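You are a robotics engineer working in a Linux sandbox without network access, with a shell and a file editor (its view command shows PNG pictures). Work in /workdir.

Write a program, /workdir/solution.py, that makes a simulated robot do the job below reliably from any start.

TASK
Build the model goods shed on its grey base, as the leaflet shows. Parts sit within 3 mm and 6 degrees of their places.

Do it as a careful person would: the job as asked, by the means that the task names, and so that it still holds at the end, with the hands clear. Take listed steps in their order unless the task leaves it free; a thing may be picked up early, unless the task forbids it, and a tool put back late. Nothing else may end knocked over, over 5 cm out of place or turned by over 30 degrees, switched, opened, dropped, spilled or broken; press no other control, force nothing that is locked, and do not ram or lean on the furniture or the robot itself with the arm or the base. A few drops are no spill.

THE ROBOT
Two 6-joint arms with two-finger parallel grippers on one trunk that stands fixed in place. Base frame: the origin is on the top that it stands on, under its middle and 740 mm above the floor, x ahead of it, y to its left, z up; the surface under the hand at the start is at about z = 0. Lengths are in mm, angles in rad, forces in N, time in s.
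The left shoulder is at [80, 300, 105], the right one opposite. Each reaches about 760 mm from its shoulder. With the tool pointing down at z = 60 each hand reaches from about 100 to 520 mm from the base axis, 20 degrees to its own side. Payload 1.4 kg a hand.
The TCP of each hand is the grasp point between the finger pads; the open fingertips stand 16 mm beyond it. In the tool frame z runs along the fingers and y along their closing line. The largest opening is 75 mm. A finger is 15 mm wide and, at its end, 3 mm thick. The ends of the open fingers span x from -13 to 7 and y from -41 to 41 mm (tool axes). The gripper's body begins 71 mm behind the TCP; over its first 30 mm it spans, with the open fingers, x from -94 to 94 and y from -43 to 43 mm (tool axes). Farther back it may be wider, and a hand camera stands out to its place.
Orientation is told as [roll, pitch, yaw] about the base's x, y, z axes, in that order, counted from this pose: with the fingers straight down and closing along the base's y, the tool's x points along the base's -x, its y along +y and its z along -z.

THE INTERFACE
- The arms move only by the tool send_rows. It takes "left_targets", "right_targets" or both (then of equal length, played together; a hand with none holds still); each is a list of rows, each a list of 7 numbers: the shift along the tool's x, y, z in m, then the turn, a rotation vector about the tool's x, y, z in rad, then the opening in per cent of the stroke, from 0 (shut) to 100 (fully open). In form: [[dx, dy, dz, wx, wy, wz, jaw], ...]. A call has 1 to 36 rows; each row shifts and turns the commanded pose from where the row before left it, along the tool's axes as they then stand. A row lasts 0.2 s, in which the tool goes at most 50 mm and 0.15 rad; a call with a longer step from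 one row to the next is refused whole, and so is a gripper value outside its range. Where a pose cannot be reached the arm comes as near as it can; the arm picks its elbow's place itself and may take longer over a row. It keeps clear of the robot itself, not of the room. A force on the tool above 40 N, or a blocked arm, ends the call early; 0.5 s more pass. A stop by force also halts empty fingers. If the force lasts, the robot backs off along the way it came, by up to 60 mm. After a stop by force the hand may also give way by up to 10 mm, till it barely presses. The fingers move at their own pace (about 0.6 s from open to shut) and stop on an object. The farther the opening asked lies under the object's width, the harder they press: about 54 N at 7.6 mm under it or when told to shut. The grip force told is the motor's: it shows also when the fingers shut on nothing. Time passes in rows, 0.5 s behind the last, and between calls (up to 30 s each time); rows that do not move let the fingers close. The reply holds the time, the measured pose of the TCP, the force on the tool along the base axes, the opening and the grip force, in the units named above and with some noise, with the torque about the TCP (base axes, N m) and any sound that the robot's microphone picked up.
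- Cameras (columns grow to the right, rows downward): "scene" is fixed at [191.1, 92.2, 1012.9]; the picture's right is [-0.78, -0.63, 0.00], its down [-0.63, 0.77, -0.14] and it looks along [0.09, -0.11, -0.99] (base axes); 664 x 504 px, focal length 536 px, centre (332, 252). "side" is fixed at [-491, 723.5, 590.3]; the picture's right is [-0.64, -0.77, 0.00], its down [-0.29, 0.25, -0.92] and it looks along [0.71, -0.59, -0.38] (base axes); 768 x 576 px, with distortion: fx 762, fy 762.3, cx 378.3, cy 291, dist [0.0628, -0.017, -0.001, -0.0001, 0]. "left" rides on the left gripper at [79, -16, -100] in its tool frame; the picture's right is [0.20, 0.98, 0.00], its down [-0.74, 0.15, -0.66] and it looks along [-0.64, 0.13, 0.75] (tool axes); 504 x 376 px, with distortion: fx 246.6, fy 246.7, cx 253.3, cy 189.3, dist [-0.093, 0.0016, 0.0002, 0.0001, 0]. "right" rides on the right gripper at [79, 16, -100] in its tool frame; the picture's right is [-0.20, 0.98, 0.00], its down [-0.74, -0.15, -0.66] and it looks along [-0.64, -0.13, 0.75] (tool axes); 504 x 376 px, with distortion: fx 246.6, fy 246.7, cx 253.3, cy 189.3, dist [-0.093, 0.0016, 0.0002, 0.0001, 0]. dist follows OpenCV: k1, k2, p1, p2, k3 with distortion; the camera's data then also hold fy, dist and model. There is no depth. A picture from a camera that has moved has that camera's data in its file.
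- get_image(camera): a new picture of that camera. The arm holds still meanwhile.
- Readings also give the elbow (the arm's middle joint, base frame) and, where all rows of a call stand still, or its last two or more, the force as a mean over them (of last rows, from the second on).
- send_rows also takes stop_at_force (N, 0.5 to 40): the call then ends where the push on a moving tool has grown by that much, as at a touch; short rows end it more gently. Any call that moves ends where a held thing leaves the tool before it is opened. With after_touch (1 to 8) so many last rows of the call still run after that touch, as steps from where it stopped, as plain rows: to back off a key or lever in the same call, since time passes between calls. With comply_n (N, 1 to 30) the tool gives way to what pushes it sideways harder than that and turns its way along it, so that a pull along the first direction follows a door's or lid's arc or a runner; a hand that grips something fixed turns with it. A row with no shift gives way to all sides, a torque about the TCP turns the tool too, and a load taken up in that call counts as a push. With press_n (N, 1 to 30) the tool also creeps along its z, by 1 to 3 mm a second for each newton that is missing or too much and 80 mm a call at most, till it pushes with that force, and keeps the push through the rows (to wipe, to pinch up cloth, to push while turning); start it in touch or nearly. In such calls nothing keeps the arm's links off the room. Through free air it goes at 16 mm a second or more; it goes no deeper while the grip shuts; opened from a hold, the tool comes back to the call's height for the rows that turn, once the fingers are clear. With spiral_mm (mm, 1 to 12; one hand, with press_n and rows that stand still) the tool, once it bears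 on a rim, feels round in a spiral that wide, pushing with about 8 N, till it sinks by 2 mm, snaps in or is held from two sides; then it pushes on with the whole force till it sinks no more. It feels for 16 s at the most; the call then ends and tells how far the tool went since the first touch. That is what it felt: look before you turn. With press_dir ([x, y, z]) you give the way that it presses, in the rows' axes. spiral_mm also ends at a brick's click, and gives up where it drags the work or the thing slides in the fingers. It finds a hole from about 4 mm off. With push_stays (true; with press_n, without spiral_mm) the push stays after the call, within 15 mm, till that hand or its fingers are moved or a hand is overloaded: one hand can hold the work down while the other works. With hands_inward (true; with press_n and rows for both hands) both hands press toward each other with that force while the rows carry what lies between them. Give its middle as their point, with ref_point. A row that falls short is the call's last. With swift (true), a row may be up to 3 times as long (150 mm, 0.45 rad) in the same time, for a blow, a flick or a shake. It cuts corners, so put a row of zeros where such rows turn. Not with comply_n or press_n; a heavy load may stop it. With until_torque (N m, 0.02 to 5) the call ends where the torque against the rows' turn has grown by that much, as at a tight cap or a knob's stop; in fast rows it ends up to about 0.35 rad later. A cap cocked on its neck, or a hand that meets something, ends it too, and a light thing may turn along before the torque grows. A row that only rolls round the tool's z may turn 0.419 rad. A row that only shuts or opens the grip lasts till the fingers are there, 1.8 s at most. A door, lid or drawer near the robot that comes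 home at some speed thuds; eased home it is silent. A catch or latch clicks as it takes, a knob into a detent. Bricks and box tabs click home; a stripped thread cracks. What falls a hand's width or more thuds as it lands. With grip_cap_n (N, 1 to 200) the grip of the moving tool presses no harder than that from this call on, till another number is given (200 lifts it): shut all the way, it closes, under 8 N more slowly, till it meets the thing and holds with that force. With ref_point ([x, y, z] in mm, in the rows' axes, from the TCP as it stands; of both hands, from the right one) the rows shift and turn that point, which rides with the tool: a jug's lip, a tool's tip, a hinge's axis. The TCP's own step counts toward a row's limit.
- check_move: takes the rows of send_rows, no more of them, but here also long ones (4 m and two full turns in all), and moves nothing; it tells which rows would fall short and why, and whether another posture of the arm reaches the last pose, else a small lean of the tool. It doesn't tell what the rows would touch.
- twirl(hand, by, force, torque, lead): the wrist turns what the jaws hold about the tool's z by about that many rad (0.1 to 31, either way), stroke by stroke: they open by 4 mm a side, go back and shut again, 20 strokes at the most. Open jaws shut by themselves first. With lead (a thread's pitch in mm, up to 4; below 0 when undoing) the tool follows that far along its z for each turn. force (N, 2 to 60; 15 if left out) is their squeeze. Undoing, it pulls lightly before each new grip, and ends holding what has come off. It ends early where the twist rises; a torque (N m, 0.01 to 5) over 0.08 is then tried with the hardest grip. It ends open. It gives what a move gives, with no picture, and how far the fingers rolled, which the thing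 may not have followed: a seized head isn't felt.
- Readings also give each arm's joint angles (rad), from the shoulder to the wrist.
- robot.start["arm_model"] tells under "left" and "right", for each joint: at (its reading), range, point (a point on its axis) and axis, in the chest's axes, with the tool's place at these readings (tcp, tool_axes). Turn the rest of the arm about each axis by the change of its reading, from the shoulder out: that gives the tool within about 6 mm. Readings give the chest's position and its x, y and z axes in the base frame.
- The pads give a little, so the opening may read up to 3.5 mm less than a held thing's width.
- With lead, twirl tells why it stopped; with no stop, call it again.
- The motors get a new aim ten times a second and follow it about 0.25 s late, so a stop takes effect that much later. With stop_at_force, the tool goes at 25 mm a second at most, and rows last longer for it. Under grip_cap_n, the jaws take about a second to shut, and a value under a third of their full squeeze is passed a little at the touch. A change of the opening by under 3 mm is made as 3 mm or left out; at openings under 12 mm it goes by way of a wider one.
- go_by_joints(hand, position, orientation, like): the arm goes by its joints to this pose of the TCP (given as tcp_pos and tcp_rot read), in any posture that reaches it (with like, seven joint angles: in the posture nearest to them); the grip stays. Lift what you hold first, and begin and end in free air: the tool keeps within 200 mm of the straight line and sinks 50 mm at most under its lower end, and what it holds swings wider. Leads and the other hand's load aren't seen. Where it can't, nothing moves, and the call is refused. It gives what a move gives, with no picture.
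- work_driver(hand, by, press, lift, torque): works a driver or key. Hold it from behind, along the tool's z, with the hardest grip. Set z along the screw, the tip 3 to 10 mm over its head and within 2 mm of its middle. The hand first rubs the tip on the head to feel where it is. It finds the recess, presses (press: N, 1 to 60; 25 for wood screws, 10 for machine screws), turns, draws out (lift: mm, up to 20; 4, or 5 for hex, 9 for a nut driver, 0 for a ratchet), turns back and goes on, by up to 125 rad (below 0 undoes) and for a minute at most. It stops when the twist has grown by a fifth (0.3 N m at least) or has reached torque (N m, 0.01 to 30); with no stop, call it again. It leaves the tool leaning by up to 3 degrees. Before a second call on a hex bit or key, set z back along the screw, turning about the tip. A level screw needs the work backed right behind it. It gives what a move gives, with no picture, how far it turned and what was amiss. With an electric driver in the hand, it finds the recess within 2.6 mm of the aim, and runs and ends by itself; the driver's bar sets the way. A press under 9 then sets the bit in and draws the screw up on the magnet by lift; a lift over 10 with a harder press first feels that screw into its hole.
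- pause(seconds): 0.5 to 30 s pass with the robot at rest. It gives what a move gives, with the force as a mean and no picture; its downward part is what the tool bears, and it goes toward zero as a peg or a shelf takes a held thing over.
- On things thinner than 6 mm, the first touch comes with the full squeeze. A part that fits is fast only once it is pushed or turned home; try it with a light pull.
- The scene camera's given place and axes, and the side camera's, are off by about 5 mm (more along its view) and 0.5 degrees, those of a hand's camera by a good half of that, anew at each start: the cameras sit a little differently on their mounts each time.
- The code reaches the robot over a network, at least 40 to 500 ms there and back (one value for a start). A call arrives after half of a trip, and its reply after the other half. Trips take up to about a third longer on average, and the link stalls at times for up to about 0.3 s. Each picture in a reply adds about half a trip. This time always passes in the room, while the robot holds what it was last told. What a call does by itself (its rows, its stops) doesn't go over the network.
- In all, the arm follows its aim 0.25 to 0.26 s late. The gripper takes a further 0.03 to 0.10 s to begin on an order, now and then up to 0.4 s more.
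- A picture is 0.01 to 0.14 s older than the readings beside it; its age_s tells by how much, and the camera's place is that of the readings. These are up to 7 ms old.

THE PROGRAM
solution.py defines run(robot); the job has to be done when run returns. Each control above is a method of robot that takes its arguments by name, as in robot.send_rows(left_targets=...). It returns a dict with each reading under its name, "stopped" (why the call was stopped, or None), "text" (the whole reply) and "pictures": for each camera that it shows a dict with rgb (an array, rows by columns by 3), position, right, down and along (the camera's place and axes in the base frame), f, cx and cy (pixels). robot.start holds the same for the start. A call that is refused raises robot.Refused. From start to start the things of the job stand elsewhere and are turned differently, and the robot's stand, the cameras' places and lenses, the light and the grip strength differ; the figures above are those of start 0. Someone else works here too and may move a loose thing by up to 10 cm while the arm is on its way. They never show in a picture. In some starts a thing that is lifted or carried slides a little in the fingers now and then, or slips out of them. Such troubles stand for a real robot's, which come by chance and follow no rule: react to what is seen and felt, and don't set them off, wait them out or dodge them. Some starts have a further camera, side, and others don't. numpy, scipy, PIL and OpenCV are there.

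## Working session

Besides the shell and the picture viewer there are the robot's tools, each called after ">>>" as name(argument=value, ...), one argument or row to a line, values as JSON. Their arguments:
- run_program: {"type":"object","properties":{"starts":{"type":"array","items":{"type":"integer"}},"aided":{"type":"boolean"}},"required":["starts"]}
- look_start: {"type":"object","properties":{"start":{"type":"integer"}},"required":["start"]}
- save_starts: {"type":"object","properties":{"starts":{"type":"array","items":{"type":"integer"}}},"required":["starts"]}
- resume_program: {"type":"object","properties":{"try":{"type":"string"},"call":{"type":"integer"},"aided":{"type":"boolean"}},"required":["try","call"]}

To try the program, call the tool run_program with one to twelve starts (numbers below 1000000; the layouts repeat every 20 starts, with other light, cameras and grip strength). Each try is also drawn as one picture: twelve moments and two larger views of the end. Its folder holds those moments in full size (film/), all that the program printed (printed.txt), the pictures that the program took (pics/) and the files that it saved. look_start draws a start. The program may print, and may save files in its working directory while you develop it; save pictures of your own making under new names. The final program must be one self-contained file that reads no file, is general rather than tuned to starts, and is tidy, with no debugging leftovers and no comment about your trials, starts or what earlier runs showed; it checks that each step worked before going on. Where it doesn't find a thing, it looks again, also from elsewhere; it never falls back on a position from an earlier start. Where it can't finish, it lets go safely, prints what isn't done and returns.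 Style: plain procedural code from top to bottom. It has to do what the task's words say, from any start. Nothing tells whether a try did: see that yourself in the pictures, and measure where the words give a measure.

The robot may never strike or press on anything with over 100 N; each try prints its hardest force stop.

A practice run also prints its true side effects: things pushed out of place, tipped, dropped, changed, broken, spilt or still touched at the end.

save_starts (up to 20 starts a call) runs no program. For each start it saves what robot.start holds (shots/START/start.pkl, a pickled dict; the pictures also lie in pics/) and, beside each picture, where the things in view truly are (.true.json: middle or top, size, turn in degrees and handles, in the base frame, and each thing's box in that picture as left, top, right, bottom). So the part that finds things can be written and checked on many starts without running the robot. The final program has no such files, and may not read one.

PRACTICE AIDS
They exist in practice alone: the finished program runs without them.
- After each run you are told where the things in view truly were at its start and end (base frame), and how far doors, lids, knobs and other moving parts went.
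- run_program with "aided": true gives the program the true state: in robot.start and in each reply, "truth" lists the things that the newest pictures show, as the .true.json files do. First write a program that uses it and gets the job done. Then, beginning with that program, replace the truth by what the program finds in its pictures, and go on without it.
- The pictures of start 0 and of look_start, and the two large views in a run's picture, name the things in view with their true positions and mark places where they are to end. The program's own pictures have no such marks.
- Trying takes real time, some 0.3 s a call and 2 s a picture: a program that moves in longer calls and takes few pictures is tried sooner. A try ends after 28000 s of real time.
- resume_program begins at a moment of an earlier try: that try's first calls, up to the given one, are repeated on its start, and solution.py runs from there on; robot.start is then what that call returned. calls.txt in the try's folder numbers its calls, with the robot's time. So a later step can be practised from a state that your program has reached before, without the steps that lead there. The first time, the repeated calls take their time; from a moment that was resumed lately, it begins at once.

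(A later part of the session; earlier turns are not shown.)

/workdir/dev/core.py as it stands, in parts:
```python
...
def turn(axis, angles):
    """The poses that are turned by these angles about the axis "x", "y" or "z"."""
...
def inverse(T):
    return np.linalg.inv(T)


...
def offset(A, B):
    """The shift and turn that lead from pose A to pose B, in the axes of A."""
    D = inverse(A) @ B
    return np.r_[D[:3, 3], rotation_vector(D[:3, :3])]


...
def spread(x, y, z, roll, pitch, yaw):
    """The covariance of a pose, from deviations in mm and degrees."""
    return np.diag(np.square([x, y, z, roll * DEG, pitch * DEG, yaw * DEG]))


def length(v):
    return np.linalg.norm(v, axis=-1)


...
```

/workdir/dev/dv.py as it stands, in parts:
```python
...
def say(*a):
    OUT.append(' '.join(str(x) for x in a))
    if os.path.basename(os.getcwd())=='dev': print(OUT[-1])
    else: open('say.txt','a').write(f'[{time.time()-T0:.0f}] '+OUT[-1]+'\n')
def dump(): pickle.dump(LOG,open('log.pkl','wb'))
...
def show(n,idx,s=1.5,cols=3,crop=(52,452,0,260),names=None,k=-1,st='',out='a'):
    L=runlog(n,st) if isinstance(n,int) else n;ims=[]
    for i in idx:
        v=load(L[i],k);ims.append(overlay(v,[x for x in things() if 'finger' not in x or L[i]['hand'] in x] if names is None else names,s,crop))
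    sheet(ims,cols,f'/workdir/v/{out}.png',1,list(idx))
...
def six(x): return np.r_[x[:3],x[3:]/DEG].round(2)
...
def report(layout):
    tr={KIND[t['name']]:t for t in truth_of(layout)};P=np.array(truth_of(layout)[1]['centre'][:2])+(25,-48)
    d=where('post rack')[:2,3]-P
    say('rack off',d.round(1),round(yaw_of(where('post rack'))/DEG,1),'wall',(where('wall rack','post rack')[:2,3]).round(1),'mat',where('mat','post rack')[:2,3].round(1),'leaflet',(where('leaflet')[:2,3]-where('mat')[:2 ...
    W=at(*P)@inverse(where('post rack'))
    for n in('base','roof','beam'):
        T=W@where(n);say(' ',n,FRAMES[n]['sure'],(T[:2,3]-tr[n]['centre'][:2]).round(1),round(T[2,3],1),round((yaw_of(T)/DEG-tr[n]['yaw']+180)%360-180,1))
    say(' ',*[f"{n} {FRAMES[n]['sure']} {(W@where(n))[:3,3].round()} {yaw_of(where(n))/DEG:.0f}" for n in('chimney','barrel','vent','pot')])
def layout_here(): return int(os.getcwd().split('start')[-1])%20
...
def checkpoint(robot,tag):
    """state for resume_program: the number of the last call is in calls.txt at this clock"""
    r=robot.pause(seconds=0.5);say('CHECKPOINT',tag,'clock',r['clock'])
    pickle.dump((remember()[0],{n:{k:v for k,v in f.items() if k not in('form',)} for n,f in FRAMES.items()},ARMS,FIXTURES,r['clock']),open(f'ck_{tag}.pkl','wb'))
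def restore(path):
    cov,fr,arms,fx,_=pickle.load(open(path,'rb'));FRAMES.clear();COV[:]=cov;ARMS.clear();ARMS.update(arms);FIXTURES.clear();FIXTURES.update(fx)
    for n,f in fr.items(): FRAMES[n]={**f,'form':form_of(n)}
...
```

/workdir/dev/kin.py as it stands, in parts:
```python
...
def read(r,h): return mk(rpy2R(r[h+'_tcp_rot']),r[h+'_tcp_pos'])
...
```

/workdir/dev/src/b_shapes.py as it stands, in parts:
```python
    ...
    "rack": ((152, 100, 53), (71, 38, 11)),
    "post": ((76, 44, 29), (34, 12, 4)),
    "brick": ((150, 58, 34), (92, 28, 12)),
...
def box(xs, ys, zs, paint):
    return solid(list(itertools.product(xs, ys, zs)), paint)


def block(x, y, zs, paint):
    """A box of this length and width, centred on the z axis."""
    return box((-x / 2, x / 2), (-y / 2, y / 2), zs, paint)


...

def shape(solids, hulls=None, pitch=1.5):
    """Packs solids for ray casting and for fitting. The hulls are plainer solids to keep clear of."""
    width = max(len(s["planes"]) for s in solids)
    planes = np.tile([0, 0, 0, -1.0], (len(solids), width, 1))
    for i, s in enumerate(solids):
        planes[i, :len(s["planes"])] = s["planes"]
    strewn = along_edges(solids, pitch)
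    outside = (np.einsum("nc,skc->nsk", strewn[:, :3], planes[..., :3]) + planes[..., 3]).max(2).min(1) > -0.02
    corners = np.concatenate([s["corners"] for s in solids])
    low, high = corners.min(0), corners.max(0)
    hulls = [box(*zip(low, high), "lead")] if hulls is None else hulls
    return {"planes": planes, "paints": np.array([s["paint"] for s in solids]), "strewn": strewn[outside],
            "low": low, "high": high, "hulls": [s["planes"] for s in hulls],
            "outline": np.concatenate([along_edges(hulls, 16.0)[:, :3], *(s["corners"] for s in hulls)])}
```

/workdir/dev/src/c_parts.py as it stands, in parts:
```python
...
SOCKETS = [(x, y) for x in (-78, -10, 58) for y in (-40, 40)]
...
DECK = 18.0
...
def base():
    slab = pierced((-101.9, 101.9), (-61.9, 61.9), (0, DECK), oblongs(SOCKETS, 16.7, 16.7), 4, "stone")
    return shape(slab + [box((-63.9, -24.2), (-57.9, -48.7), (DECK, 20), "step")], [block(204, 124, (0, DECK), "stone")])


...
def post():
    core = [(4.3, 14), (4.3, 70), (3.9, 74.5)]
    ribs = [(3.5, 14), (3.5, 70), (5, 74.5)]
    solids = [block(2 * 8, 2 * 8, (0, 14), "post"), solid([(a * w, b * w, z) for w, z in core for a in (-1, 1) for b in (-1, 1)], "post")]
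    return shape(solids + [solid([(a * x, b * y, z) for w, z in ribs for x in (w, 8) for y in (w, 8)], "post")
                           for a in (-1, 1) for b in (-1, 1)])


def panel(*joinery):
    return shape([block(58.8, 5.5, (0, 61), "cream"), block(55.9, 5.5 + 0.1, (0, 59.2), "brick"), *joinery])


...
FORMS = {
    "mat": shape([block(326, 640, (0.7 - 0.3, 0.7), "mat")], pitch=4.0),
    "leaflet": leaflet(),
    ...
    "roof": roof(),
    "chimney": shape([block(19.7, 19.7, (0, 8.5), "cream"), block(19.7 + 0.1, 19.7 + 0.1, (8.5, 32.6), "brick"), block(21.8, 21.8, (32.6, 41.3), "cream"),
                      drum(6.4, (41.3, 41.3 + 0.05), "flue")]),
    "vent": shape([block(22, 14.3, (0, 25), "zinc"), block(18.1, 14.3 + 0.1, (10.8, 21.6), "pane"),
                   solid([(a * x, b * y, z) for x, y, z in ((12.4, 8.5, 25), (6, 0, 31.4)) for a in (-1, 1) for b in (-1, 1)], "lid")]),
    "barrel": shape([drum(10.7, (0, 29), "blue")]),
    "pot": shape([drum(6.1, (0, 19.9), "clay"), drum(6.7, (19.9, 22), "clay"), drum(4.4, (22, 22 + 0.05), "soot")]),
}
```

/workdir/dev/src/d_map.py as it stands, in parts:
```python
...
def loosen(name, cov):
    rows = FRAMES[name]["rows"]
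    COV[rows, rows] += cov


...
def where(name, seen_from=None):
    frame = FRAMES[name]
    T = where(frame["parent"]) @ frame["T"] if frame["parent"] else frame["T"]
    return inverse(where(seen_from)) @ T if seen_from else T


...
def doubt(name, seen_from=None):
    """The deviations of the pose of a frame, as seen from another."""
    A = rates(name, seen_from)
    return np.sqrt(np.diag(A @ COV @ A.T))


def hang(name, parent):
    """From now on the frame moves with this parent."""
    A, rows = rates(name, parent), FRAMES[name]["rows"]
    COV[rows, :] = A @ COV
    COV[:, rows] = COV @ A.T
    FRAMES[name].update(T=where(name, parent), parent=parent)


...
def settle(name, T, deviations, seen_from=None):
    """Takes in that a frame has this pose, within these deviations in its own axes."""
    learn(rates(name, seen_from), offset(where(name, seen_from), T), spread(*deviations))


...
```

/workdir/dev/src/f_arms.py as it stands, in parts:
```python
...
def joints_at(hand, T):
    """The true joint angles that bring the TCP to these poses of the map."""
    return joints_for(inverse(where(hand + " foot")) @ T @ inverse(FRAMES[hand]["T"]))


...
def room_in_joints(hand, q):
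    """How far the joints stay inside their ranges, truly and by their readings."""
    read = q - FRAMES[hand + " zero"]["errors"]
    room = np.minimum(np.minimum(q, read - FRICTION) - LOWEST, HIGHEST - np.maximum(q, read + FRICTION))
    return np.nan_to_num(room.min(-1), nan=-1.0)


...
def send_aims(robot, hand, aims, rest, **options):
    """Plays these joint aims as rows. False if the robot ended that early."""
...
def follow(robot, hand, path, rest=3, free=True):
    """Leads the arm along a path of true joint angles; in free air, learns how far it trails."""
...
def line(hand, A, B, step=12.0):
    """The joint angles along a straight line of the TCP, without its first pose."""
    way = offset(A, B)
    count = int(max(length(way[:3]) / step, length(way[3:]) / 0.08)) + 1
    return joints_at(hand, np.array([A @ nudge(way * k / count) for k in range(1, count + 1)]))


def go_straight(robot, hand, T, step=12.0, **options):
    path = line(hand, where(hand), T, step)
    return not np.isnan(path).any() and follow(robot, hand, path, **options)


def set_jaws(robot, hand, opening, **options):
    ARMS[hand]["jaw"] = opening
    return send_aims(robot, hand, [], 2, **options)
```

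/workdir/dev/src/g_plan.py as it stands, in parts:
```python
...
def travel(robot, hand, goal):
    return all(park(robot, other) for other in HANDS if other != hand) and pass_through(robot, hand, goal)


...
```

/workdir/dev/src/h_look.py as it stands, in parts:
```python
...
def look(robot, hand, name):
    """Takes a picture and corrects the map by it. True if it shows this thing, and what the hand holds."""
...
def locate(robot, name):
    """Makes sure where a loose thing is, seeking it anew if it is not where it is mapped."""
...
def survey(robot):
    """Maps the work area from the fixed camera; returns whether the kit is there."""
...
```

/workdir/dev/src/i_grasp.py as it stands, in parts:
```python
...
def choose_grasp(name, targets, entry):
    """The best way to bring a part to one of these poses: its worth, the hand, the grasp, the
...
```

```bash
cd /workdir; ls v | head -80; ls runs; cat runs/013_start107/say.txt | grep -v '  fit' | tail -90
```

```text
a.png
b.png
leaf0.png
sc0.png
sc1.png
sc2.png
sc3.png
002_start0
003_start1
004_start16
005_start36
006_start36
007_start56
008_start76
009_start96
010_start100
010_start101
010_start110
010_start112
013_start107
014_start127
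[129] spot pot -> 1.0 0.1s
[129] inspect pot -> True 14.6s
[129] locate pot -> True 14.6s
[129] rack off [ 9.6 -3.8] -0.0 wall [ 44.5 450.1] mat [ 98.  224.9] leaflet [142. -80.]
[129]   base True [-0.7  0.1] -0.3 0.2
[129]   roof True [-0.6 -0.1] -0.7 0.1
[129]   beam True [-0.4  0.1] -0.4 -180.0
[129]   chimney True [219. 149.  -0.] -38 barrel True [ 206. -164.   -0.] -1 vent True [555. 242.  -0.] -75 pot True [ 409. -137.   -0.] -0
[130] CHECKPOINT 0 clock 167.5
[130] STEP post 1 right 1.16 tilt 10 [ 0.  0. 60.]
[130] route right -> True 0.0s
[134] pass_through right -> True 3.9s
[134]   take miss 45.0 [-0.49  0.19  2.73  0.13  0.16 -0.36] [2.57 2.6  2.36 0.44 0.48 0.7 ]
[135]   take miss 45.0 [-0.98 -1.98  3.07  0.3  -0.34  0.04] [0.43 0.63 0.69 0.22 0.21 0.48]
[135]   take miss 45.0 [-0.98 -1.98  3.07  0.3  -0.34  0.04] [0.43 0.63 0.69 0.22 0.21 0.48]
[135]   take miss 0 [ 6.57 -2.19 47.43  0.3  -0.34  0.04] [0.43 0.63 0.69 0.22 0.21 0.48]
[137]   take miss 0 [ 0.67 -0.38 -1.08  0.05 -0.3  -0.56] [0.36 0.57 0.66 0.22 0.2  0.44]
[137]   close at [ 0.67 -0.38 -1.08  0.05 -0.3  -0.56]
[140]   opening 15.2 16
[142] take right post 1 -> True 12.9s
[143] route right -> True 0.0s
[147] pass_through right -> True 4.1s
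[148]   high [-0.07  1.72 16.57  0.21  1.21  0.44] grip [ 2.05  0.03  0.3  -0.14  0.21  0.06]
[150]   low by readings [-0.19 -0.19 13.75  0.44  0.5  -0.06]
[151]   low [-0.21 -1.23 12.97  0.27  0.57 -0.16] [0.27 1.25 0.85 1.07 0.24 0.45] grip [ 1.94  0.03  0.46 -0.12  0.04  0.08]
[154]   by readings [-0.42 -0.15 11.32  0.07  0.17  0.48]
[156]   seen [-0.83 -1.33 12.12 -0.2   0.12  0.38]
[160]   low by readings [ 0.07 -0.26 18.79 -0.1   0.07  0.29]
[161]   low [-0.26 -2.14 18.51 -0.52  0.1   0.24] [0.26 1.31 0.92 1.17 0.23 0.45] grip [ 1.51 -0.01  0.75 -0.15 -0.63  0.11]
[164]   by readings [0.19 0.12 6.66 0.18 0.01 0.  ]
[166]   seen [0.27 0.5  6.83 0.33 0.1  0.16]
[168]   by readings [ 0.19  0.08 -1.39  0.1   0.09  0.09]
[169]   seen [ 0.39  1.11  1.16  1.43 -0.    0.05]
[169] TAPS post 1 2
[169] insert right post 1 base -> True 26.9s
[175] spot post 1 -> 0.7628865979381443 0.1s
[175]   seated? post 1 [ 0.48  1.19  1.43  1.05 -0.15 -0.24] [0.25 0.55 0.78 0.46 0.25 0.68]
[175] build_step post 1 base -> True 45.0s
[175] CHECKPOINT 1 clock 225.9
[175] STEP post 2 right 1.16 tilt 10 [ 0.  0. 60.]
[175] route right -> True 0.0s
[178] pass_through right -> True 2.3s
[178]   take miss 45.0 [-0.29  3.02  0.49  0.1  -0.08  0.09] [1.48 1.42 1.42 0.32 0.34 0.52]
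[179]   take miss 45.0 [-0.94  2.62  0.37  0.18 -0.36  0.2 ] [0.32 0.49 0.55 0.18 0.17 0.38]
[179]   take miss 45.0 [-0.94  2.62  0.37  0.18 -0.36  0.2 ] [0.32 0.49 0.55 0.18 0.17 0.38]
[179]   take miss 0 [ 6.57  2.56 44.74  0.18 -0.36  0.2 ] [0.32 0.49 0.55 0.18 0.17 0.38]
[181]   take miss 0 [-0.07 -0.45 -0.34 -0.21 -0.31 -0.32] [0.27 0.45 0.53 0.18 0.16 0.37]
[181]   close at [-0.07 -0.45 -0.34 -0.21 -0.31 -0.32]
[184]   opening 15.2 16
[187] take right post 2 -> True 11.6s
[187] route right -> True 0.0s
[191] pass_through right -> True 4.4s
[193]   high [-1.06 -2.43 24.6  -0.43 -0.03 -0.05] grip [ 1.33 -0.01  0.73 -0.14 -0.54  0.04]
[195]   low by readings [ 0.2  -1.74 19.84 -0.2  -0.06 -0.22]
[197]   low [-0.32 -3.   19.77 -0.65  0.05 -0.24] [0.23 1.03 0.92 0.94 0.23 0.44] grip [ 1.   -0.01  1.05 -0.08 -1.    0.05]
[200]   by readings [-0.26  0.57  4.64  0.24 -0.03  0.04]
[202]   seen [-0.03  0.64  3.47  0.36  0.1   0.06]
[204]   by readings [-0.    0.36 -0.35  0.07  0.01 -0.01]
[205]   seen [-0.09  0.09 -0.38 -0.15 -0.01  0.07]
[205] TAPS post 2 1
[205] insert right post 2 base -> True 18.5s
[211] spot post 2 -> 0.8736842105263158 0.1s
[211]   seated? post 2 [ 0.05  1.09 -0.14  1.59 -0.25  0.37] [0.25 0.41 0.82 0.37 0.24 0.67]
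[211] build_step post 2 base -> True 35.9s
[212] CHECKPOINT 2 clock 270.6
[212] STEP post 3 right 1.16 tilt 10 [ 0.  0. 60.]
[212] route right -> True 0.0s
[214] pass_through right -> True 1.7s
[214]   take miss 45.0 [-3.17 -0.18 -0.26 -0.04  0.26 -0.18] [1.37 1.38 1.3  0.32 0.32 0.54]
[215]   take miss 45.0 [-2.79 -0.6  -0.35 -0.12  0.28 -0.12] [0.48 0.29 0.52 0.16 0.18 0.37]
[215]   take miss 45.0 [-2.79 -0.6  -0.35 -0.12  0.28 -0.12] [0.48 0.29 0.52 0.16 0.18 0.37]
[215]   take miss 0 [ 5.19 -0.52 43.94 -0.12  0.28 -0.12] [0.48 0.29 0.52 0.16 0.18 0.37]
[217]   take miss 0 [ 0.62  1.58  0.58  0.07  0.22 -0.28] [0.44 0.24 0.5  0.16 0.18 0.36]
[219]   close at [ 0.3   1.38 -0.07  0.02  0.   -0.4 ]
[223]   opening 15.2 16
[226] take right post 3 -> True 14.1s
[226] route right -> True 0.0s
[230] pass_through right -> True 3.4s
[231]   high [ 5.03  4.38 19.32  0.3  -1.67  0.21] grip [ 1.11  0.08  0.76 -0.26 -1.77 -0.01]
[234]   low by readings [-0.41  0.45 17.87 -0.24 -0.05  0.09]
[235]   low [-1.36  0.58 17.55 -0.26  0.26  0.09] [1.22 0.23 0.82 0.22 0.98 0.43] grip [ 1.73  0.1   1.17 -0.26 -1.39 -0.03]
[239]   by readings [-0.08  0.04  7.07  0.21  0.22  0.18]
[241]   seen [0.22 0.1  8.89 0.15 1.08 0.22]
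[244]   by readings [-0.27  0.47  2.11  0.37  0.43 -0.12]
[246]   seen [-1.22 -0.06  1.93  0.56  1.77 -0.17]
[246] TAPS post 3 1
[246] insert right post 3 base -> True 19.7s
[252] spot post 3 -> 0.8020833333333334 0.1s
[252]   seated? post 3 [-1.35  0.16  1.99  0.08  0.84 -0.51] [0.51 0.3  0.78 0.27 0.43 0.65]
[252] build_step post 3 base -> False 40.1s
```

View /workdir/start0/pics/000_side.png

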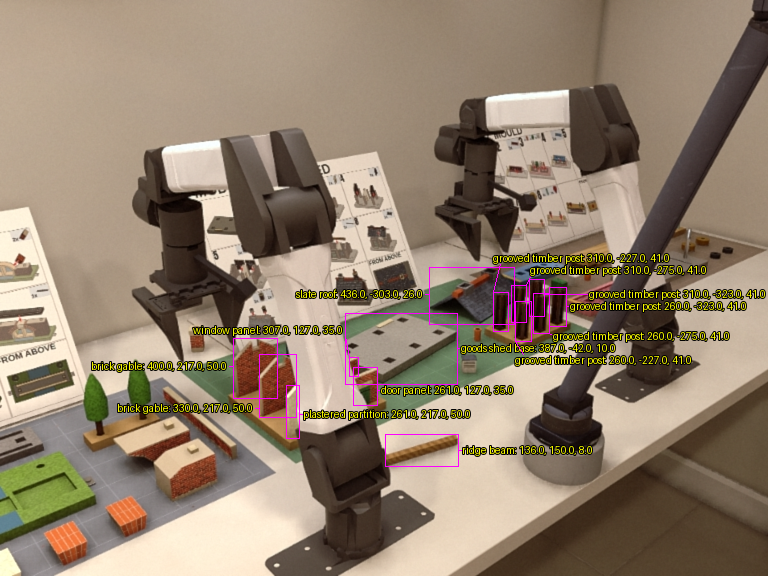

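View /workdir/v/leaf0.png

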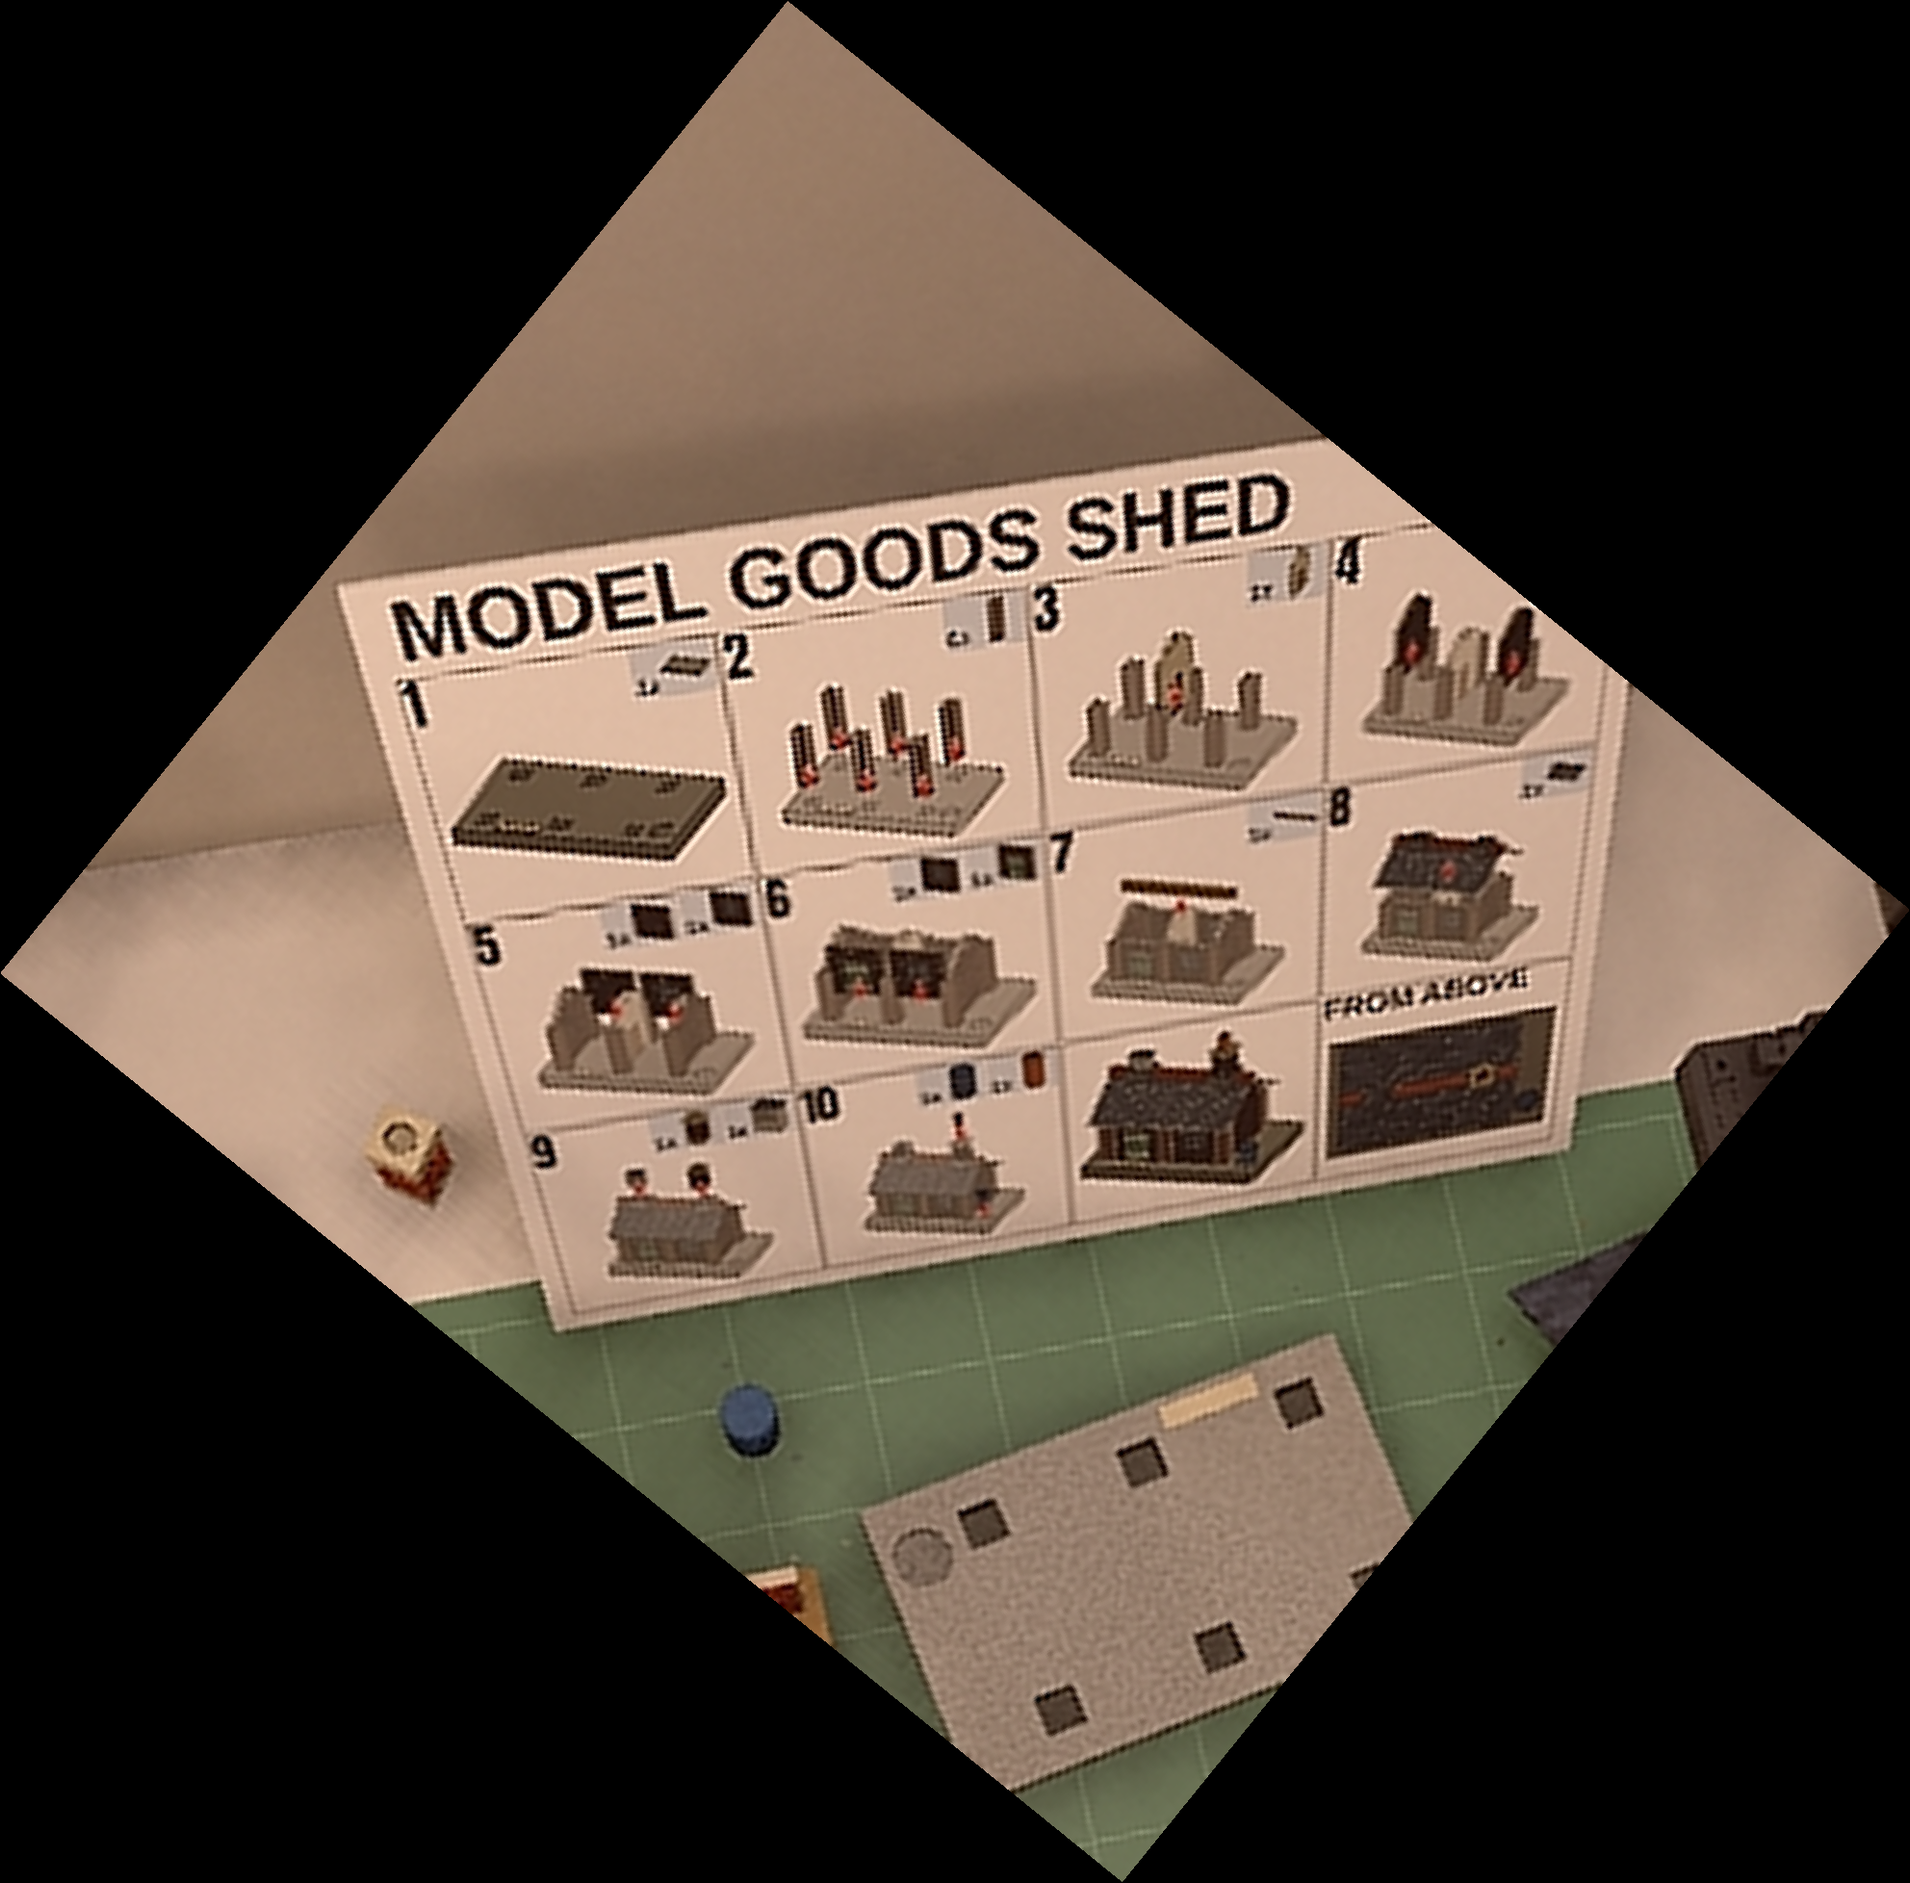

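```bash
cd /workdir; cat dev/parts.tpl | head -120; cat dev/regen.py; cat dev/plan.py; cat dev/resid.py; cat runs/013_start107/calls.txt | tail -30
```

```text
# ---------------------------------------------------------------- the kit

FINGER_SECTIONS = [(<fz=13.6>, <f0=7.2>, <k0=-3.5>, <i0=-0.2>, <t0=2.4>), (0.2, <f1=7.5>, <k1=-15.6>, <i1=-0.2>, <t1=4.6>), (-13.5, <f2=7.5>, <k2=-28.0>, <i2=0.6>, <t2=7.0>),
                   (-57.7, 7.6, -68.0, 3.2, 25.0), (-62.0, 7.6, -90.0, 3.2, 25.0)]  # z, front, back, inside, outside
SOCKETS = [(x, y) for x in (-78, -10, 58) for y in (-40, 40)]
RACK_HOLES = [(x, y) for x in (-25, 25) for y in (-48, 0, 48)]
RACK_SLOTS = {"door": (-69, -48), "window 1": (-23, -48), "window 2": (23, -48), "plain": (69, -48),
              "partition": (-69, 42), "gable 1": (0, 42), "gable 2": (69, 42)}
DECK = 18.0


def finger(side):
    solids = [solid([(x, side * y, z) for z, *xy in pair for x in xy[:2] for y in xy[2:]], "finger")
              for pair in zip(FINGER_SECTIONS, FINGER_SECTIONS[1:])]
    form = shape(solids + [box((-90, 9), sorted((-60 * side, 25 * side)), (-100, -60), "finger")])
    return {**form, "strewn": form["strewn"][form["strewn"][:, 2] > -45]}


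def oblongs(middles, x_size, y_size):
    return [(x - x_size / 2, x + x_size / 2, y - y_size / 2, y + y_size / 2) for x, y in middles]


def base():
    slab = pierced((-<bx=102>, <bx>), (-<by=62>, <by>), (0, DECK), oblongs(SOCKETS, <sw=16.5>, <sw>), 4, "stone")
    return shape(slab + [box((<stx0=-64>, <stx1=-24>), (<sty0=-58.3>, <sty1=-48.5>), (DECK, 20), "step")], [block(204, 124, (0, DECK), "stone")])


def wall_rack():
    slots = list(RACK_SLOTS.values())
    return shape(pierced((-<qx=82>, <qx>), (-<qy=85>, <qy>), (0, <qz=14>), oblongs(slots[:4], <qs=8>, <ql=61>) + oblongs(slots[4:], <qs>, <qm=73>), 4, "rack"))


def post():
    core = [(<core=5.2>, 14), (<core>, <pk=70>), (<coret=4.1>, <ph=75>)]
    ribs = [(<rib=3.5>, 14), (<rib>, <pk>), (<ribt=5.0>, <ph>)]
    solids = [block(2 * <pw=8>, 2 * <pw>, (0, 14), "post"), solid([(a * w, b * w, z) for w, z in core for a in (-1, 1) for b in (-1, 1)], "post")]
    return shape(solids + [solid([(a * x, b * y, z) for w, z in ribs for x in (w, <pw>) for y in (w, <pw>)], "post")
                           for a in (-1, 1) for b in (-1, 1)])


def panel(*joinery):
    return shape([block(<pl=58>, <pt=6>, (0, <pz=61>), "cream"), block(<pbl=56>, <pt> + 0.1, (0, <pbz=60>), "brick"), *joinery])


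def notched(half, eaves, peak, notch, floor, thickness, paint):
    """The solids of a gable-shaped plate with a notch in its peak."""
    wall = [(side * x, z) for x, z in ((half, 0), (half, eaves), (notch, floor)) for side in (-1, 1)]
    horns = [[(side * half, eaves), (side * notch, peak), (side * notch, eaves)] for side in (-1, 1)]
    return [plate(outline, thickness, paint) for outline in (wall, *horns)]


def gable(facing):
    hull = plate([(side * x, z) for x, z in ((35.5, 0), (35.5, 71.3), (5.5, 92.2)) for side in (-1, 1)], 6, "cream")
    return shape(notched(<gl=35>, <gs=72>, <gz=92>, <gn=5.5>, <gd=80>, <pt>, "cream") + facing, [hull])


def roof():
    slopes = [solid([(x, a * y, z) for x in (-<rl=82>, <rl>) for y, z in ((<rw=56>, <re=3>), (<rwi=54>, 0), (0, <rr=42>), (0, <rri=38>))], "slate") for a in (-1, 1)]
    ridge = [prism(xs, ((<rgw=6>, <rgb=38.5>), (<rgw>, <rgs=44>), (<rgt=3.5>, <rgz=47>)), "ridge") for xs in ((-<rl>, -62), (-36, 36), (62, <rl>))]
    collars = [part for x, dx, dy in ((-<vx=49>, <vl=14>, <vw=11>), (<cx=49>, <cl=14>, <cl>))
               for part in pierced((x - dx, x + dx), (-dy, dy), (34, <cz=52>), oblongs([(x, 0)], 2 * dx - <ci=7>, 2 * dy - <ci>), <cf=45>, "lead", "lead")]
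    hulls = [prism((-82, 82), ((56, 0), (56, 3), (0, 42)), "slate"), block(164, 12, (38, 50), "ridge")]
    return shape(slopes + ridge + collars, hulls + [box((x - 14, x + 14), (-14, 14), (34, 52), "lead") for x in (-49, 49)])


def leaflet():
    def patch(ys, heights, proud, paint):
        return solid(apply(turn("y", 30 * DEG), list(itertools.product((-proud, 1), ys, heights))), paint)

    sketches = [patch((y - 30, y + 30), (h - 18, h + 18), 0.1, "print") for y in (-150, -50, 50, 150) for h in (38, 125, 213)]
    return shape([patch((-211, 211), (0, 303), 0, "paper"), patch((-196, -106), (18, 72), 0.2, "ink"),
                  patch((-85, -10), (22, 72), 0.2, "ink"), *sketches],
                 [plate([(-6, 0), (146, 266), (250, 0)], 434, "paper")], pitch=50.0)


FINGERS = {side: finger(side) for side in (-1, 1)}
FORMS = {
    "mat": shape([block(326, 640, (<mz=0.9> - 0.3, <mz>), "mat")], pitch=4.0),
    "leaflet": leaflet(),
    "base": base(),
    "post rack": shape(pierced((-<rx=42>, <rx>), (-<ry=68>, <ry>), (0, <qz>), oblongs(RACK_HOLES, <rh=18>, <rh>), 4, "rack")),
    "wall rack": wall_rack(),
    "post": post(),
    "plain": panel(),
    "window": panel(block(<wl=26>, <wt=7.5>, (<w0=25>, <w1=50>), "pane"), block(<wsl=30>, 9, (<ws0=21>, <w0>), "cream")),
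    "door": panel(block(<dl=29>, <dt=8>, (0, <d1=39>), "green"), block(<dll=34>, 11, (<d1>, <d2=44>), "cream")),
    "gable": gable(notched(<el=34>, <es=70>, <ez=89.5>, <en=6.2>, <ed=77>, <pt> + 0.1, "brick")),
    "partition": gable([]),
    "beam": shape([prism((-<bl=76>, <bl>), ((<bw=5>, 0), (<bw>, <bh=11.5>), (0, <bp=15>)), "beam")]),
    "roof": roof(),
    "chimney": shape([block(<hw=20>, <hw>, (0, <h0=7>), "cream"), block(<hw> + 0.1, <hw> + 0.1, (<h0>, <h1=35>), "brick"), block(<hc=23>, <hc>, (<h1>, <h2=43>), "cream"),
                      drum(<hr=6.4>, (<h2>, <h2> + 0.05), "flue")]),
    "vent": shape([block(<nl=20>, <nw=14>, (0, <n1=22>), "zinc"), block(<ll=18>, <nw> + 0.1, (<l0=10.5>, <l1=21>), "pane"),
                   solid([(a * x, b * y, z) for x, y, z in ((<ncl=11>, <ncw=8>, <n1>), (<nr=4>, 0, <n2=28>)) for a in (-1, 1) for b in (-1, 1)], "lid")]),
    "barrel": shape([drum(<ar=10.5>, (0, <az=28>), "blue")]),
    "pot": shape([drum(<or=5.5>, (0, <o1=20>), "clay"), drum(<orr=6>, (<o1>, <oz=23>), "clay"), drum(<od=3.5>, (<oz>, <oz> + 0.05), "soot")]),
}
import re,json
T=open('/workdir/dev/parts.tpl').read();Q={k:float(v) for k,v in re.findall(r'<(\w+)=(-?[\d.]+)>',T)};Q.update(json.load(open('/workdir/dev/par2.json')))
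open('/workdir/dev/src/c_parts.py','w').write(re.sub(r'<(\w+)(=-?[\d.]+)?>',lambda m:'%g'%round(Q[m[1]],1),T))
from dv import *
import dv
SC={**pickle.load(open('sca.pkl','rb')),**pickle.load(open('scb.pkl','rb'))}
def world(s):
    FRAMES.clear();COV[:]=0;FIXTURES.clear();enter_arms(start(s));enter_fixtures(start(s)['pictures']['scene']['position']);enter_kit()
    W=SC[s][0];FRAMES['mat']['T']=W['mat'];middle=W['mat'][:2,3]
    FIXTURES["unknown"]=beside_the_mat()
    for n in ('leaflet','base','roof','beam','chimney','barrel','vent','pot'): put(n,W[n],np.zeros((6,6)),None,FORMS[n])
if __name__=='__main__':
  for s in range(20):
    world(s);out=[]
    for name,support,seat,ways,entry in STEPS:
        seats=seat@turn('z',np.arange(ways)*2*np.pi/ways)
        w,h,g,wd,n=choose_grasp(name,where(support)@seats,entry);out.append(f"{h[0]}{round(np.arcsin(-g[2,0])/DEG):3d}{'*' if w<0 else '.' if w<0.4 else ' '}")
        put(name,seats[n],np.zeros((6,6)),support)
    print('%2d'%s,' '.join(out))
  print('  ',' '.join(f'{s[0][:5]:5}' for s in STEPS))
from dv import *
def resid(logs,kind,near=260):
    S={}
    for l in logs:
        if l['hand'] not in HANDS or not l['fits']: continue
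        v=load(l,-1);names=[n for n in things() if kind_of(n)==kind and FRAMES[n]['sure']]
        if not names: continue
        e=expected_edges(v,names)
        if not len(e['index']): continue
        px,_=edge_pixels(v,e);m,w=measure(v,e,px,2.5);st=FORMS[kind]['strewn']
        for i,p in enumerate(e['points']):
            if w[i]<0.3 or where(names[e['index'][i]],v['camera'])[2,3]>near: continue
            k=np.argmin(length(st[:,:3]-p));s=st[st[:,6]==st[k,6]];b,a=e['before'][i],e['after'][i];sg=1 if a.sum()>b.sum() else -1
            dark,light=(b,a) if sg>0 else (a,b)
            S.setdefault((tuple(np.where(np.abs(s[0,3:6])>0.9,np.nan,s[:,:3].mean(0).round(1)).astype(str)),int(dark[0]),int(light[0])),[]).append(m[i]*sg)
    for k,m in sorted(S.items()):
        if len(m)>=40: print(' '.join(k[0]).replace('nan','*'),k[1],k[2],len(m),'toward light %.2f sd %.2f'%(np.median(m),np.std(m)))
if __name__=='__main__': resid(sum([runlog(int(a.split(':')[0]),a.split(':')[1]) for a in sys.argv[2:]],[]),sys.argv[1])
74 258.2 s get_image
75 261.1 s send_rows
76 261.4 s get_image
77 263.6 s send_rows
78 265.4 s send_rows
79 268.1 s send_rows
80 268.4 s get_image
81 270.6 s pause
82 274.9 s send_rows
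83 275.3 s get_image
84 278.4 s send_rows
85 278.7 s get_image
86 281.3 s send_rows
87 281.6 s get_image
88 283.6 s send_rows
89 285.4 s send_rows
90 287.0 s send_rows
91 290.9 s send_rows
92 294.5 s send_rows
93 294.9 s get_image
94 297.8 s send_rows
95 298.1 s get_image
96 302.3 s send_rows
97 302.6 s get_image
98 305.8 s send_rows
99 306.2 s get_image
100 308.4 s send_rows
101 309.9 s send_rows
102 312.5 s send_rows
103 312.9 s get_image
```

```bash
cd /workdir/dev; python - <<'E'
import re
def sub(f,a,b,n=1):
    s=open(f).read(); assert a in s,(f,a); open(f,'w').write(s.replace(a,b) if n==0 else s.replace(a,b,n))
# from now on c_parts.py is edited directly
sub('src/b_shapes.py','"post": ((76, 44, 29), (34, 12, 4)),','"post": ((58, 31, 19), (48, 23, 12)),')
sub('src/b_shapes.py','''def shape(solids, hulls=None, pitch=1.5):
    """Packs solids for ray casting and for fitting. The hulls are plainer solids to keep clear of."""''','''def shape(solids, hulls=None, pitch=1.5, above=-1e3):
    """Packs solids for ray casting and for fitting their edges above this height.
    The hulls are plainer solids to keep clear of."""''')
sub('src/b_shapes.py','"strewn": strewn[outside],','"strewn": strewn[outside & (strewn[:, 2] > above)],')
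sub('src/c_parts.py','''    form = shape(solids + [box((-90, 9), sorted((-60 * side, 25 * side)), (-100, -60), "finger")])
    return {**form, "strewn": form["strewn"][form["strewn"][:, 2] > -45]}''','''    return shape(solids + [box((-90, 9), sorted((-60 * side, 25 * side)), (-100, -60), "finger")], above=-45)''')
sub('src/c_parts.py','''    return shape(slab + [box((-63.9, -24.2), (-57.9, -48.7), (DECK, 20), "step")], [block(204, 124, (0, DECK), "stone")])''','''    step = box((-63.9, -24.2), (-57.9, -48.7), (DECK, 20), "step")
    return shape([*slab, step], [block(204, 124, (0, DECK), "stone")], above=1)''')
s=open('src/c_parts.py').read()
s=s.replace('2 * 8, 2 * 8','16, 16').replace('5.5 + 0.1','5.6').replace('0.7 - 0.3','0.4').replace('19.7 + 0.1','19.8').replace('41.3 + 0.05','41.35').replace('14.3 + 0.1','14.4').replace('22 + 0.05','22.05')
open('src/c_parts.py','w').write(s)
E
mkdir -p old; mv regen.py parts.tpl old/
cat > src/j_build.py <<'E'


# ---------------------------------------------------------------- taking and setting parts

# The leaflet's steps: the part, what it sits on, its seat there, in how many ways it looks the
# same when turned round, and how far above the seat it enters.
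STEPS = [
    *[(f"post {number}", "base", at(x, y, 4), 4, 14) for number, (x, y) in enumerate(SOCKETS, 1)],
    ("partition", "base", at(-10, 0, DECK, np.pi / 2), 2, 60.5),
    ("gable 1", "base", at(-78, 0, DECK, np.pi / 2), 2, 60.5),
    ("gable 2", "base", at(58, 0, DECK, np.pi / 2), 2, 60.5),
    ("plain", "base", at(-44, 40, DECK), 2, 60.5),
    ("window 1", "base", at(24, 40, DECK), 2, 60.5),
    ("door", "base", at(-44, -40, DECK), 2, 60.5),
    ("window 2", "base", at(24, -40, DECK), 2, 60.5),
    ("beam", "base", at(-10, 0, 98), 2, 12),
    ("roof", "base", at(-10, 0, 75), 1, 12),
    ("chimney", "roof", at(50, 0, 43.2), 4, 9),
    ("vent", "roof", at(-47, 0, 43.2), 2, 9),
    ("barrel", "base", at(85, -36, 14), 18, 4),
    ("pot", "chimney", at(0, 0, 33.3), 18, 8),
]
GRIP_FORCE = 35.0
CLOSING = spread(0.2, 3.0, 0.2, 3.0, 0.2, 3.0)
SLID = spread(0.15, 0.02, 0.4, 0.05, 0.2, 0.05)
BUMPED = spread(0.5, 0.5, 0.02, 0.01, 0.01, 0.3)
PRESSED = spread(1.0, 1.0, 1.5, 0.4, 0.4, 0.2)


def holds(hand):
    return ARMS[hand]["opening"] > ARMS[hand]["width"] - 4


def rise(robot, hand, height):
    """Lifts the hand straight up by this much, or as far as the joints allow."""
    path = line(hand, where(hand), at(z=height) @ where(hand))
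    path = path[np.cumprod(room_in_joints(hand, path) > -0.01).astype(bool)]
    return len(path) > 0 and follow(robot, hand, path, free=False)


def relax(robot, hand):
    """Takes the push off the arm without moving it."""
    arm = ARMS[hand]
    arm["side"] = np.zeros(6)
    send_aims(robot, hand, [arm["read"] + arm["bias"]], 1)


def approach(robot, hand, name, grasp, height, within):
    """Brings the open hand to this height over its grasp, looking and correcting till it is that near."""
    for _ in range(4):
        goal = at(z=height) @ where(name) @ grasp
        say("  approach", height, six(offset(where(hand), goal)), six(doubt(name, hand)))
        if length(goal[:3, 3] - where(hand)[:3, 3]) < within:
            return True
        go_straight(robot, hand, goal)
        if not look(robot, hand, name):
            break
        within *= 1.2
    return False


def take(robot, hand, name, grasp, width):
    """Picks a part up. True if the fingers hold it."""
    arm, grip = ARMS[hand], hand + " grip"
    arm.update(jaw=width + TAKING_ROOM, width=width)
    if not (travel(robot, hand, joints_at(hand, at(z=LIFT) @ where(name) @ grasp)) and look(robot, hand, name)
            and approach(robot, hand, name, grasp, LIFT, 4.0)):
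        return False
    if approach(robot, hand, name, grasp, 0, 1.3):
        relax(robot, hand)
        set_jaws(robot, hand, 0, grip_cap_n=GRIP_FORCE)
        send_aims(robot, hand, [], 4)
    say("  opening", arm["opening"], width)
    if not holds(hand) or arm["opening"] > width + 2:
        set_jaws(robot, hand, width + TAKING_ROOM)
        rise(robot, hand, LIFT)
        FRAMES[name]["sure"] = False
        return False
    if FRAMES[name]["parent"]:
        loosen(FRAMES[name]["parent"], BUMPED)
    put(grip, grasp, np.zeros((6, 6)), name)
    hang(grip, hand)
    put(name, inverse(grasp), np.zeros((6, 6)), grip)
    loosen(grip, CLOSING)
    settle(grip, np.eye(4), (30, 0.15, 30, 0.3, 30, 0.4), hand)
    say("  grip", six(offset(np.eye(4), FRAMES[grip]["T"])), six(doubt(grip, hand)))
    arm["held"] = name
    rise(robot, hand, max(LIFT, 110 - where(name)[2, 3]))
    return holds(hand)


def watch(robot, hand, support):
    """Looks at the held part and at what it is to sit on. True if both show."""
    loosen(hand + " grip", SLID)
    return holds(hand) and look(robot, hand, support)


def insert(robot, hand, name, support, seat, entry):
    """Brings the held part down into its seat; where it meets the rim, lifts it and aims anew.
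    True if it has gone all the way."""
    def tool_at(height, aside=(0, 0)):
        return where(support) @ at(*aside, height) @ seat @ inverse(where(name, hand))

    def height():
        return offset(seat, where(name, support))[2]

    def lower(heights, aside):
        follow(robot, hand, joints_at(hand, np.array([tool_at(z, aside) for z in heights])), free=False)
        say("  by readings", six(offset(seat, where(name, support))))
        loosen(hand, PRESSED)
        loosen(support, BUMPED)
        seen = watch(robot, hand, support)
        say("  seen", six(offset(seat, where(name, support))), "grip", six(offset(np.eye(4), FRAMES[hand + " grip"]["T"])))
        loosen(hand, PRESSED)
        return seen

    hovers = joints_at(hand, np.array([tool_at(entry + gap) for gap in (30, 20, 10)]))
    if not travel(robot, hand, hovers[np.minimum(room_in_joints(hand, hovers), 0.02).argmax()]) or not watch(robot, hand, support):
        return False
    say("  high", six(offset(seat, where(name, support))), "grip", six(offset(np.eye(4), FRAMES[hand + " grip"]["T"])))
    for attempt in range(12):
        aside = RANDOM.normal(0, min(0.12 * attempt, 0.7), 2)
        go_straight(robot, hand, tool_at(entry + 5), step=6)
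        say("  low by readings", six(offset(seat, where(name, support))))
        if not watch(robot, hand, support):
            return False
        say("  low", six(offset(seat, where(name, support))), six(doubt(name, support)), "grip", six(offset(np.eye(4), FRAMES[hand + " grip"]["T"])))
        if not lower(np.linspace(entry + 4, max(entry - 9, -4), 6), aside):
            return False
        if 2 < height() < entry - 4 and not lower(np.linspace(height(), -4, int(height() / 6) + 2)[1:], (0, 0)):
            return False
        if height() <= 2:
            say("TAPS", name, attempt + 1)
            return True
        loosen(hand + " grip", 2 * SLID)
        rise(robot, hand, entry + 12 - height())
    return False


def let_go(robot, hand, support):
    """Opens the fingers, leaves the part on this support, and lifts the hand off it."""
    arm = ARMS[hand]
    name = arm["held"]
    relax(robot, hand)
    T = where(name, support)
    set_jaws(robot, hand, arm["width"] + GIVING_ROOM)
    arm["held"] = None
    put(name, T, spread(0.7, 0.7, 1.0, 1.2, 1.2, 1.2), support)
    rise(robot, hand, LIFT)


def seated(name, support, seat, ways):
    """Whether the part is mapped in its seat; if so, the seat tells its pose more closely."""
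    seat = min(seat @ turn("z", np.arange(ways) * 2 * np.pi / ways), key=lambda T: abs(offset(T, where(name, support))[5]))
    miss = offset(seat, where(name, support))
    say("  seated?", name, six(miss), six(doubt(name, support)))
    if not (FRAMES[name]["sure"] and length(miss[:2]) < 2.6 and abs(miss[2]) < 2.6 and length(miss[3:5]) < 4 * DEG):
        return False
    settle(name, seat, (0.5, 0.5, 0.3, 0.4, 0.4, 1.5), support)
    return True


def build_step(robot, name, support, seat, ways, entry):
    seats = seat @ turn("z", np.arange(ways) * 2 * np.pi / ways)
    worth, hand, grasp, width, number = choose_grasp(name, where(support) @ seats, entry)
    say("STEP", name, hand, round(worth, 2), "tilt", round(np.arcsin(-grasp[2, 0]) / DEG), grasp[:3, 3])
    if worth < 0 or not take(robot, hand, name, grasp, width):
        return False
    done = insert(robot, hand, name, support, seats[number], entry)
    let_go(robot, hand, support)
    look(robot, hand, name)
    return seated(name, support, seat, ways)
E
cat > /workdir/solution.py <<'E'
import sys; sys.path.insert(0,'/workdir/dev')
from dv import *
RESUME=('/workdir/runs/013_start107/ck_2.pkl',2)
def run(robot):
  try:
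    k0=0
    if RESUME: restore(RESUME[0]);k0=RESUME[1]
    else:
      survey(robot)
      for name in ("post rack","wall rack","base","roof","beam","chimney","barrel","vent","pot"): locate(robot,name)
      report(layout_here())
    for k,step in list(enumerate(STEPS))[k0:]:
        checkpoint(robot,k)
        if not build_step(robot,*step): break
  finally: dump()
E
python -c "import dv"
```

```text
(no output)
```

>>> resume_program(
  try="013_start107",
  call=81,
)

```text
start 107: the program ran to its end; ended at 598 s after 159 calls; force stops 0; side effects: gs gable2 is still touched; picture: runs/015_start107/film.png
truly, at the start (base frame, mm): goods shed base middle [259.0, 3.0, 10.0], turned -76.0 degrees; grooved timber post middle [260.0, -177.0, 41.0], turned -90.0 degrees; grooved timber post middle [260.0, -225.0, 41.0], turned -90.0 degrees; grooved timber post middle [260.0, -273.0, 41.0], turned -90.0 degrees; grooved timber post middle [310.0, -177.0, 41.0], turned -90.0 degrees; grooved timber post middle [310.0, -225.0, 41.0], turned -90.0 degrees; grooved timber post middle [310.0, -273.0, 41.0], turned -90.0 degrees; door panel middle [261.0, 177.0, 35.0], turned -90.0 degrees; window panel middle [307.0, 177.0, 35.0], turned -90.0 degrees; window panel middle [353.0, 177.0, 35.0], turned -90.0 degrees; plain brick panel middle [399.0, 177.0, 35.0], turned -90.0 degrees; plastered partition middle [261.0, 267.0, 50.0], turned -90.0 degrees; brick gable middle [330.0, 267.0, 50.0], turned -90.0 degrees; brick gable middle [400.0, 267.0, 50.0], turned -90.0 degrees; ridge beam middle [476.0, 180.0, 8.0], turned 97.0 degrees; slate roof middle [423.0, -244.0, 26.0], turned -90.0 degrees
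truly, at the end (base frame, mm): goods shed base middle [259.0, 3.0, 10.0], turned -76.0 degrees; grooved timber post middle [218.0, 3.0, 42.0], turned -76.0 degrees; grooved timber post middle [279.0, 89.0, 42.0], turned 14.0 degrees; grooved timber post middle [201.0, 69.0, 42.0], turned 15.0 degrees; grooved timber post middle [312.0, -43.0, 42.0], turned -76.0 degrees; grooved timber post middle [235.0, -63.0, 42.0], turned 104.0 degrees; grooved timber post middle [296.0, 23.0, 42.0], turned 14.0 degrees; door panel middle [261.0, 177.0, 35.0], turned -90.0 degrees; window panel middle [307.0, 177.0, 35.0], turned -90.0 degrees; window panel middle [353.0, 177.0, 35.0], turned -90.0 degrees; plain brick panel middle [399.0, 177.0, 35.0], turned -90.0 degrees; plastered partition middle [257.0, 14.0, 64.0], turned -166.0 degrees; brick gable middle [241.0, 79.0, 64.0], turned -165.0 degrees; brick gable middle [398.0, 268.0, 50.0], turned -90.0 degrees; ridge beam middle [476.0, 180.0, 8.0], turned 97.0 degrees; slate roof middle [423.0, -244.0, 26.0], turned -90.0 degrees
```

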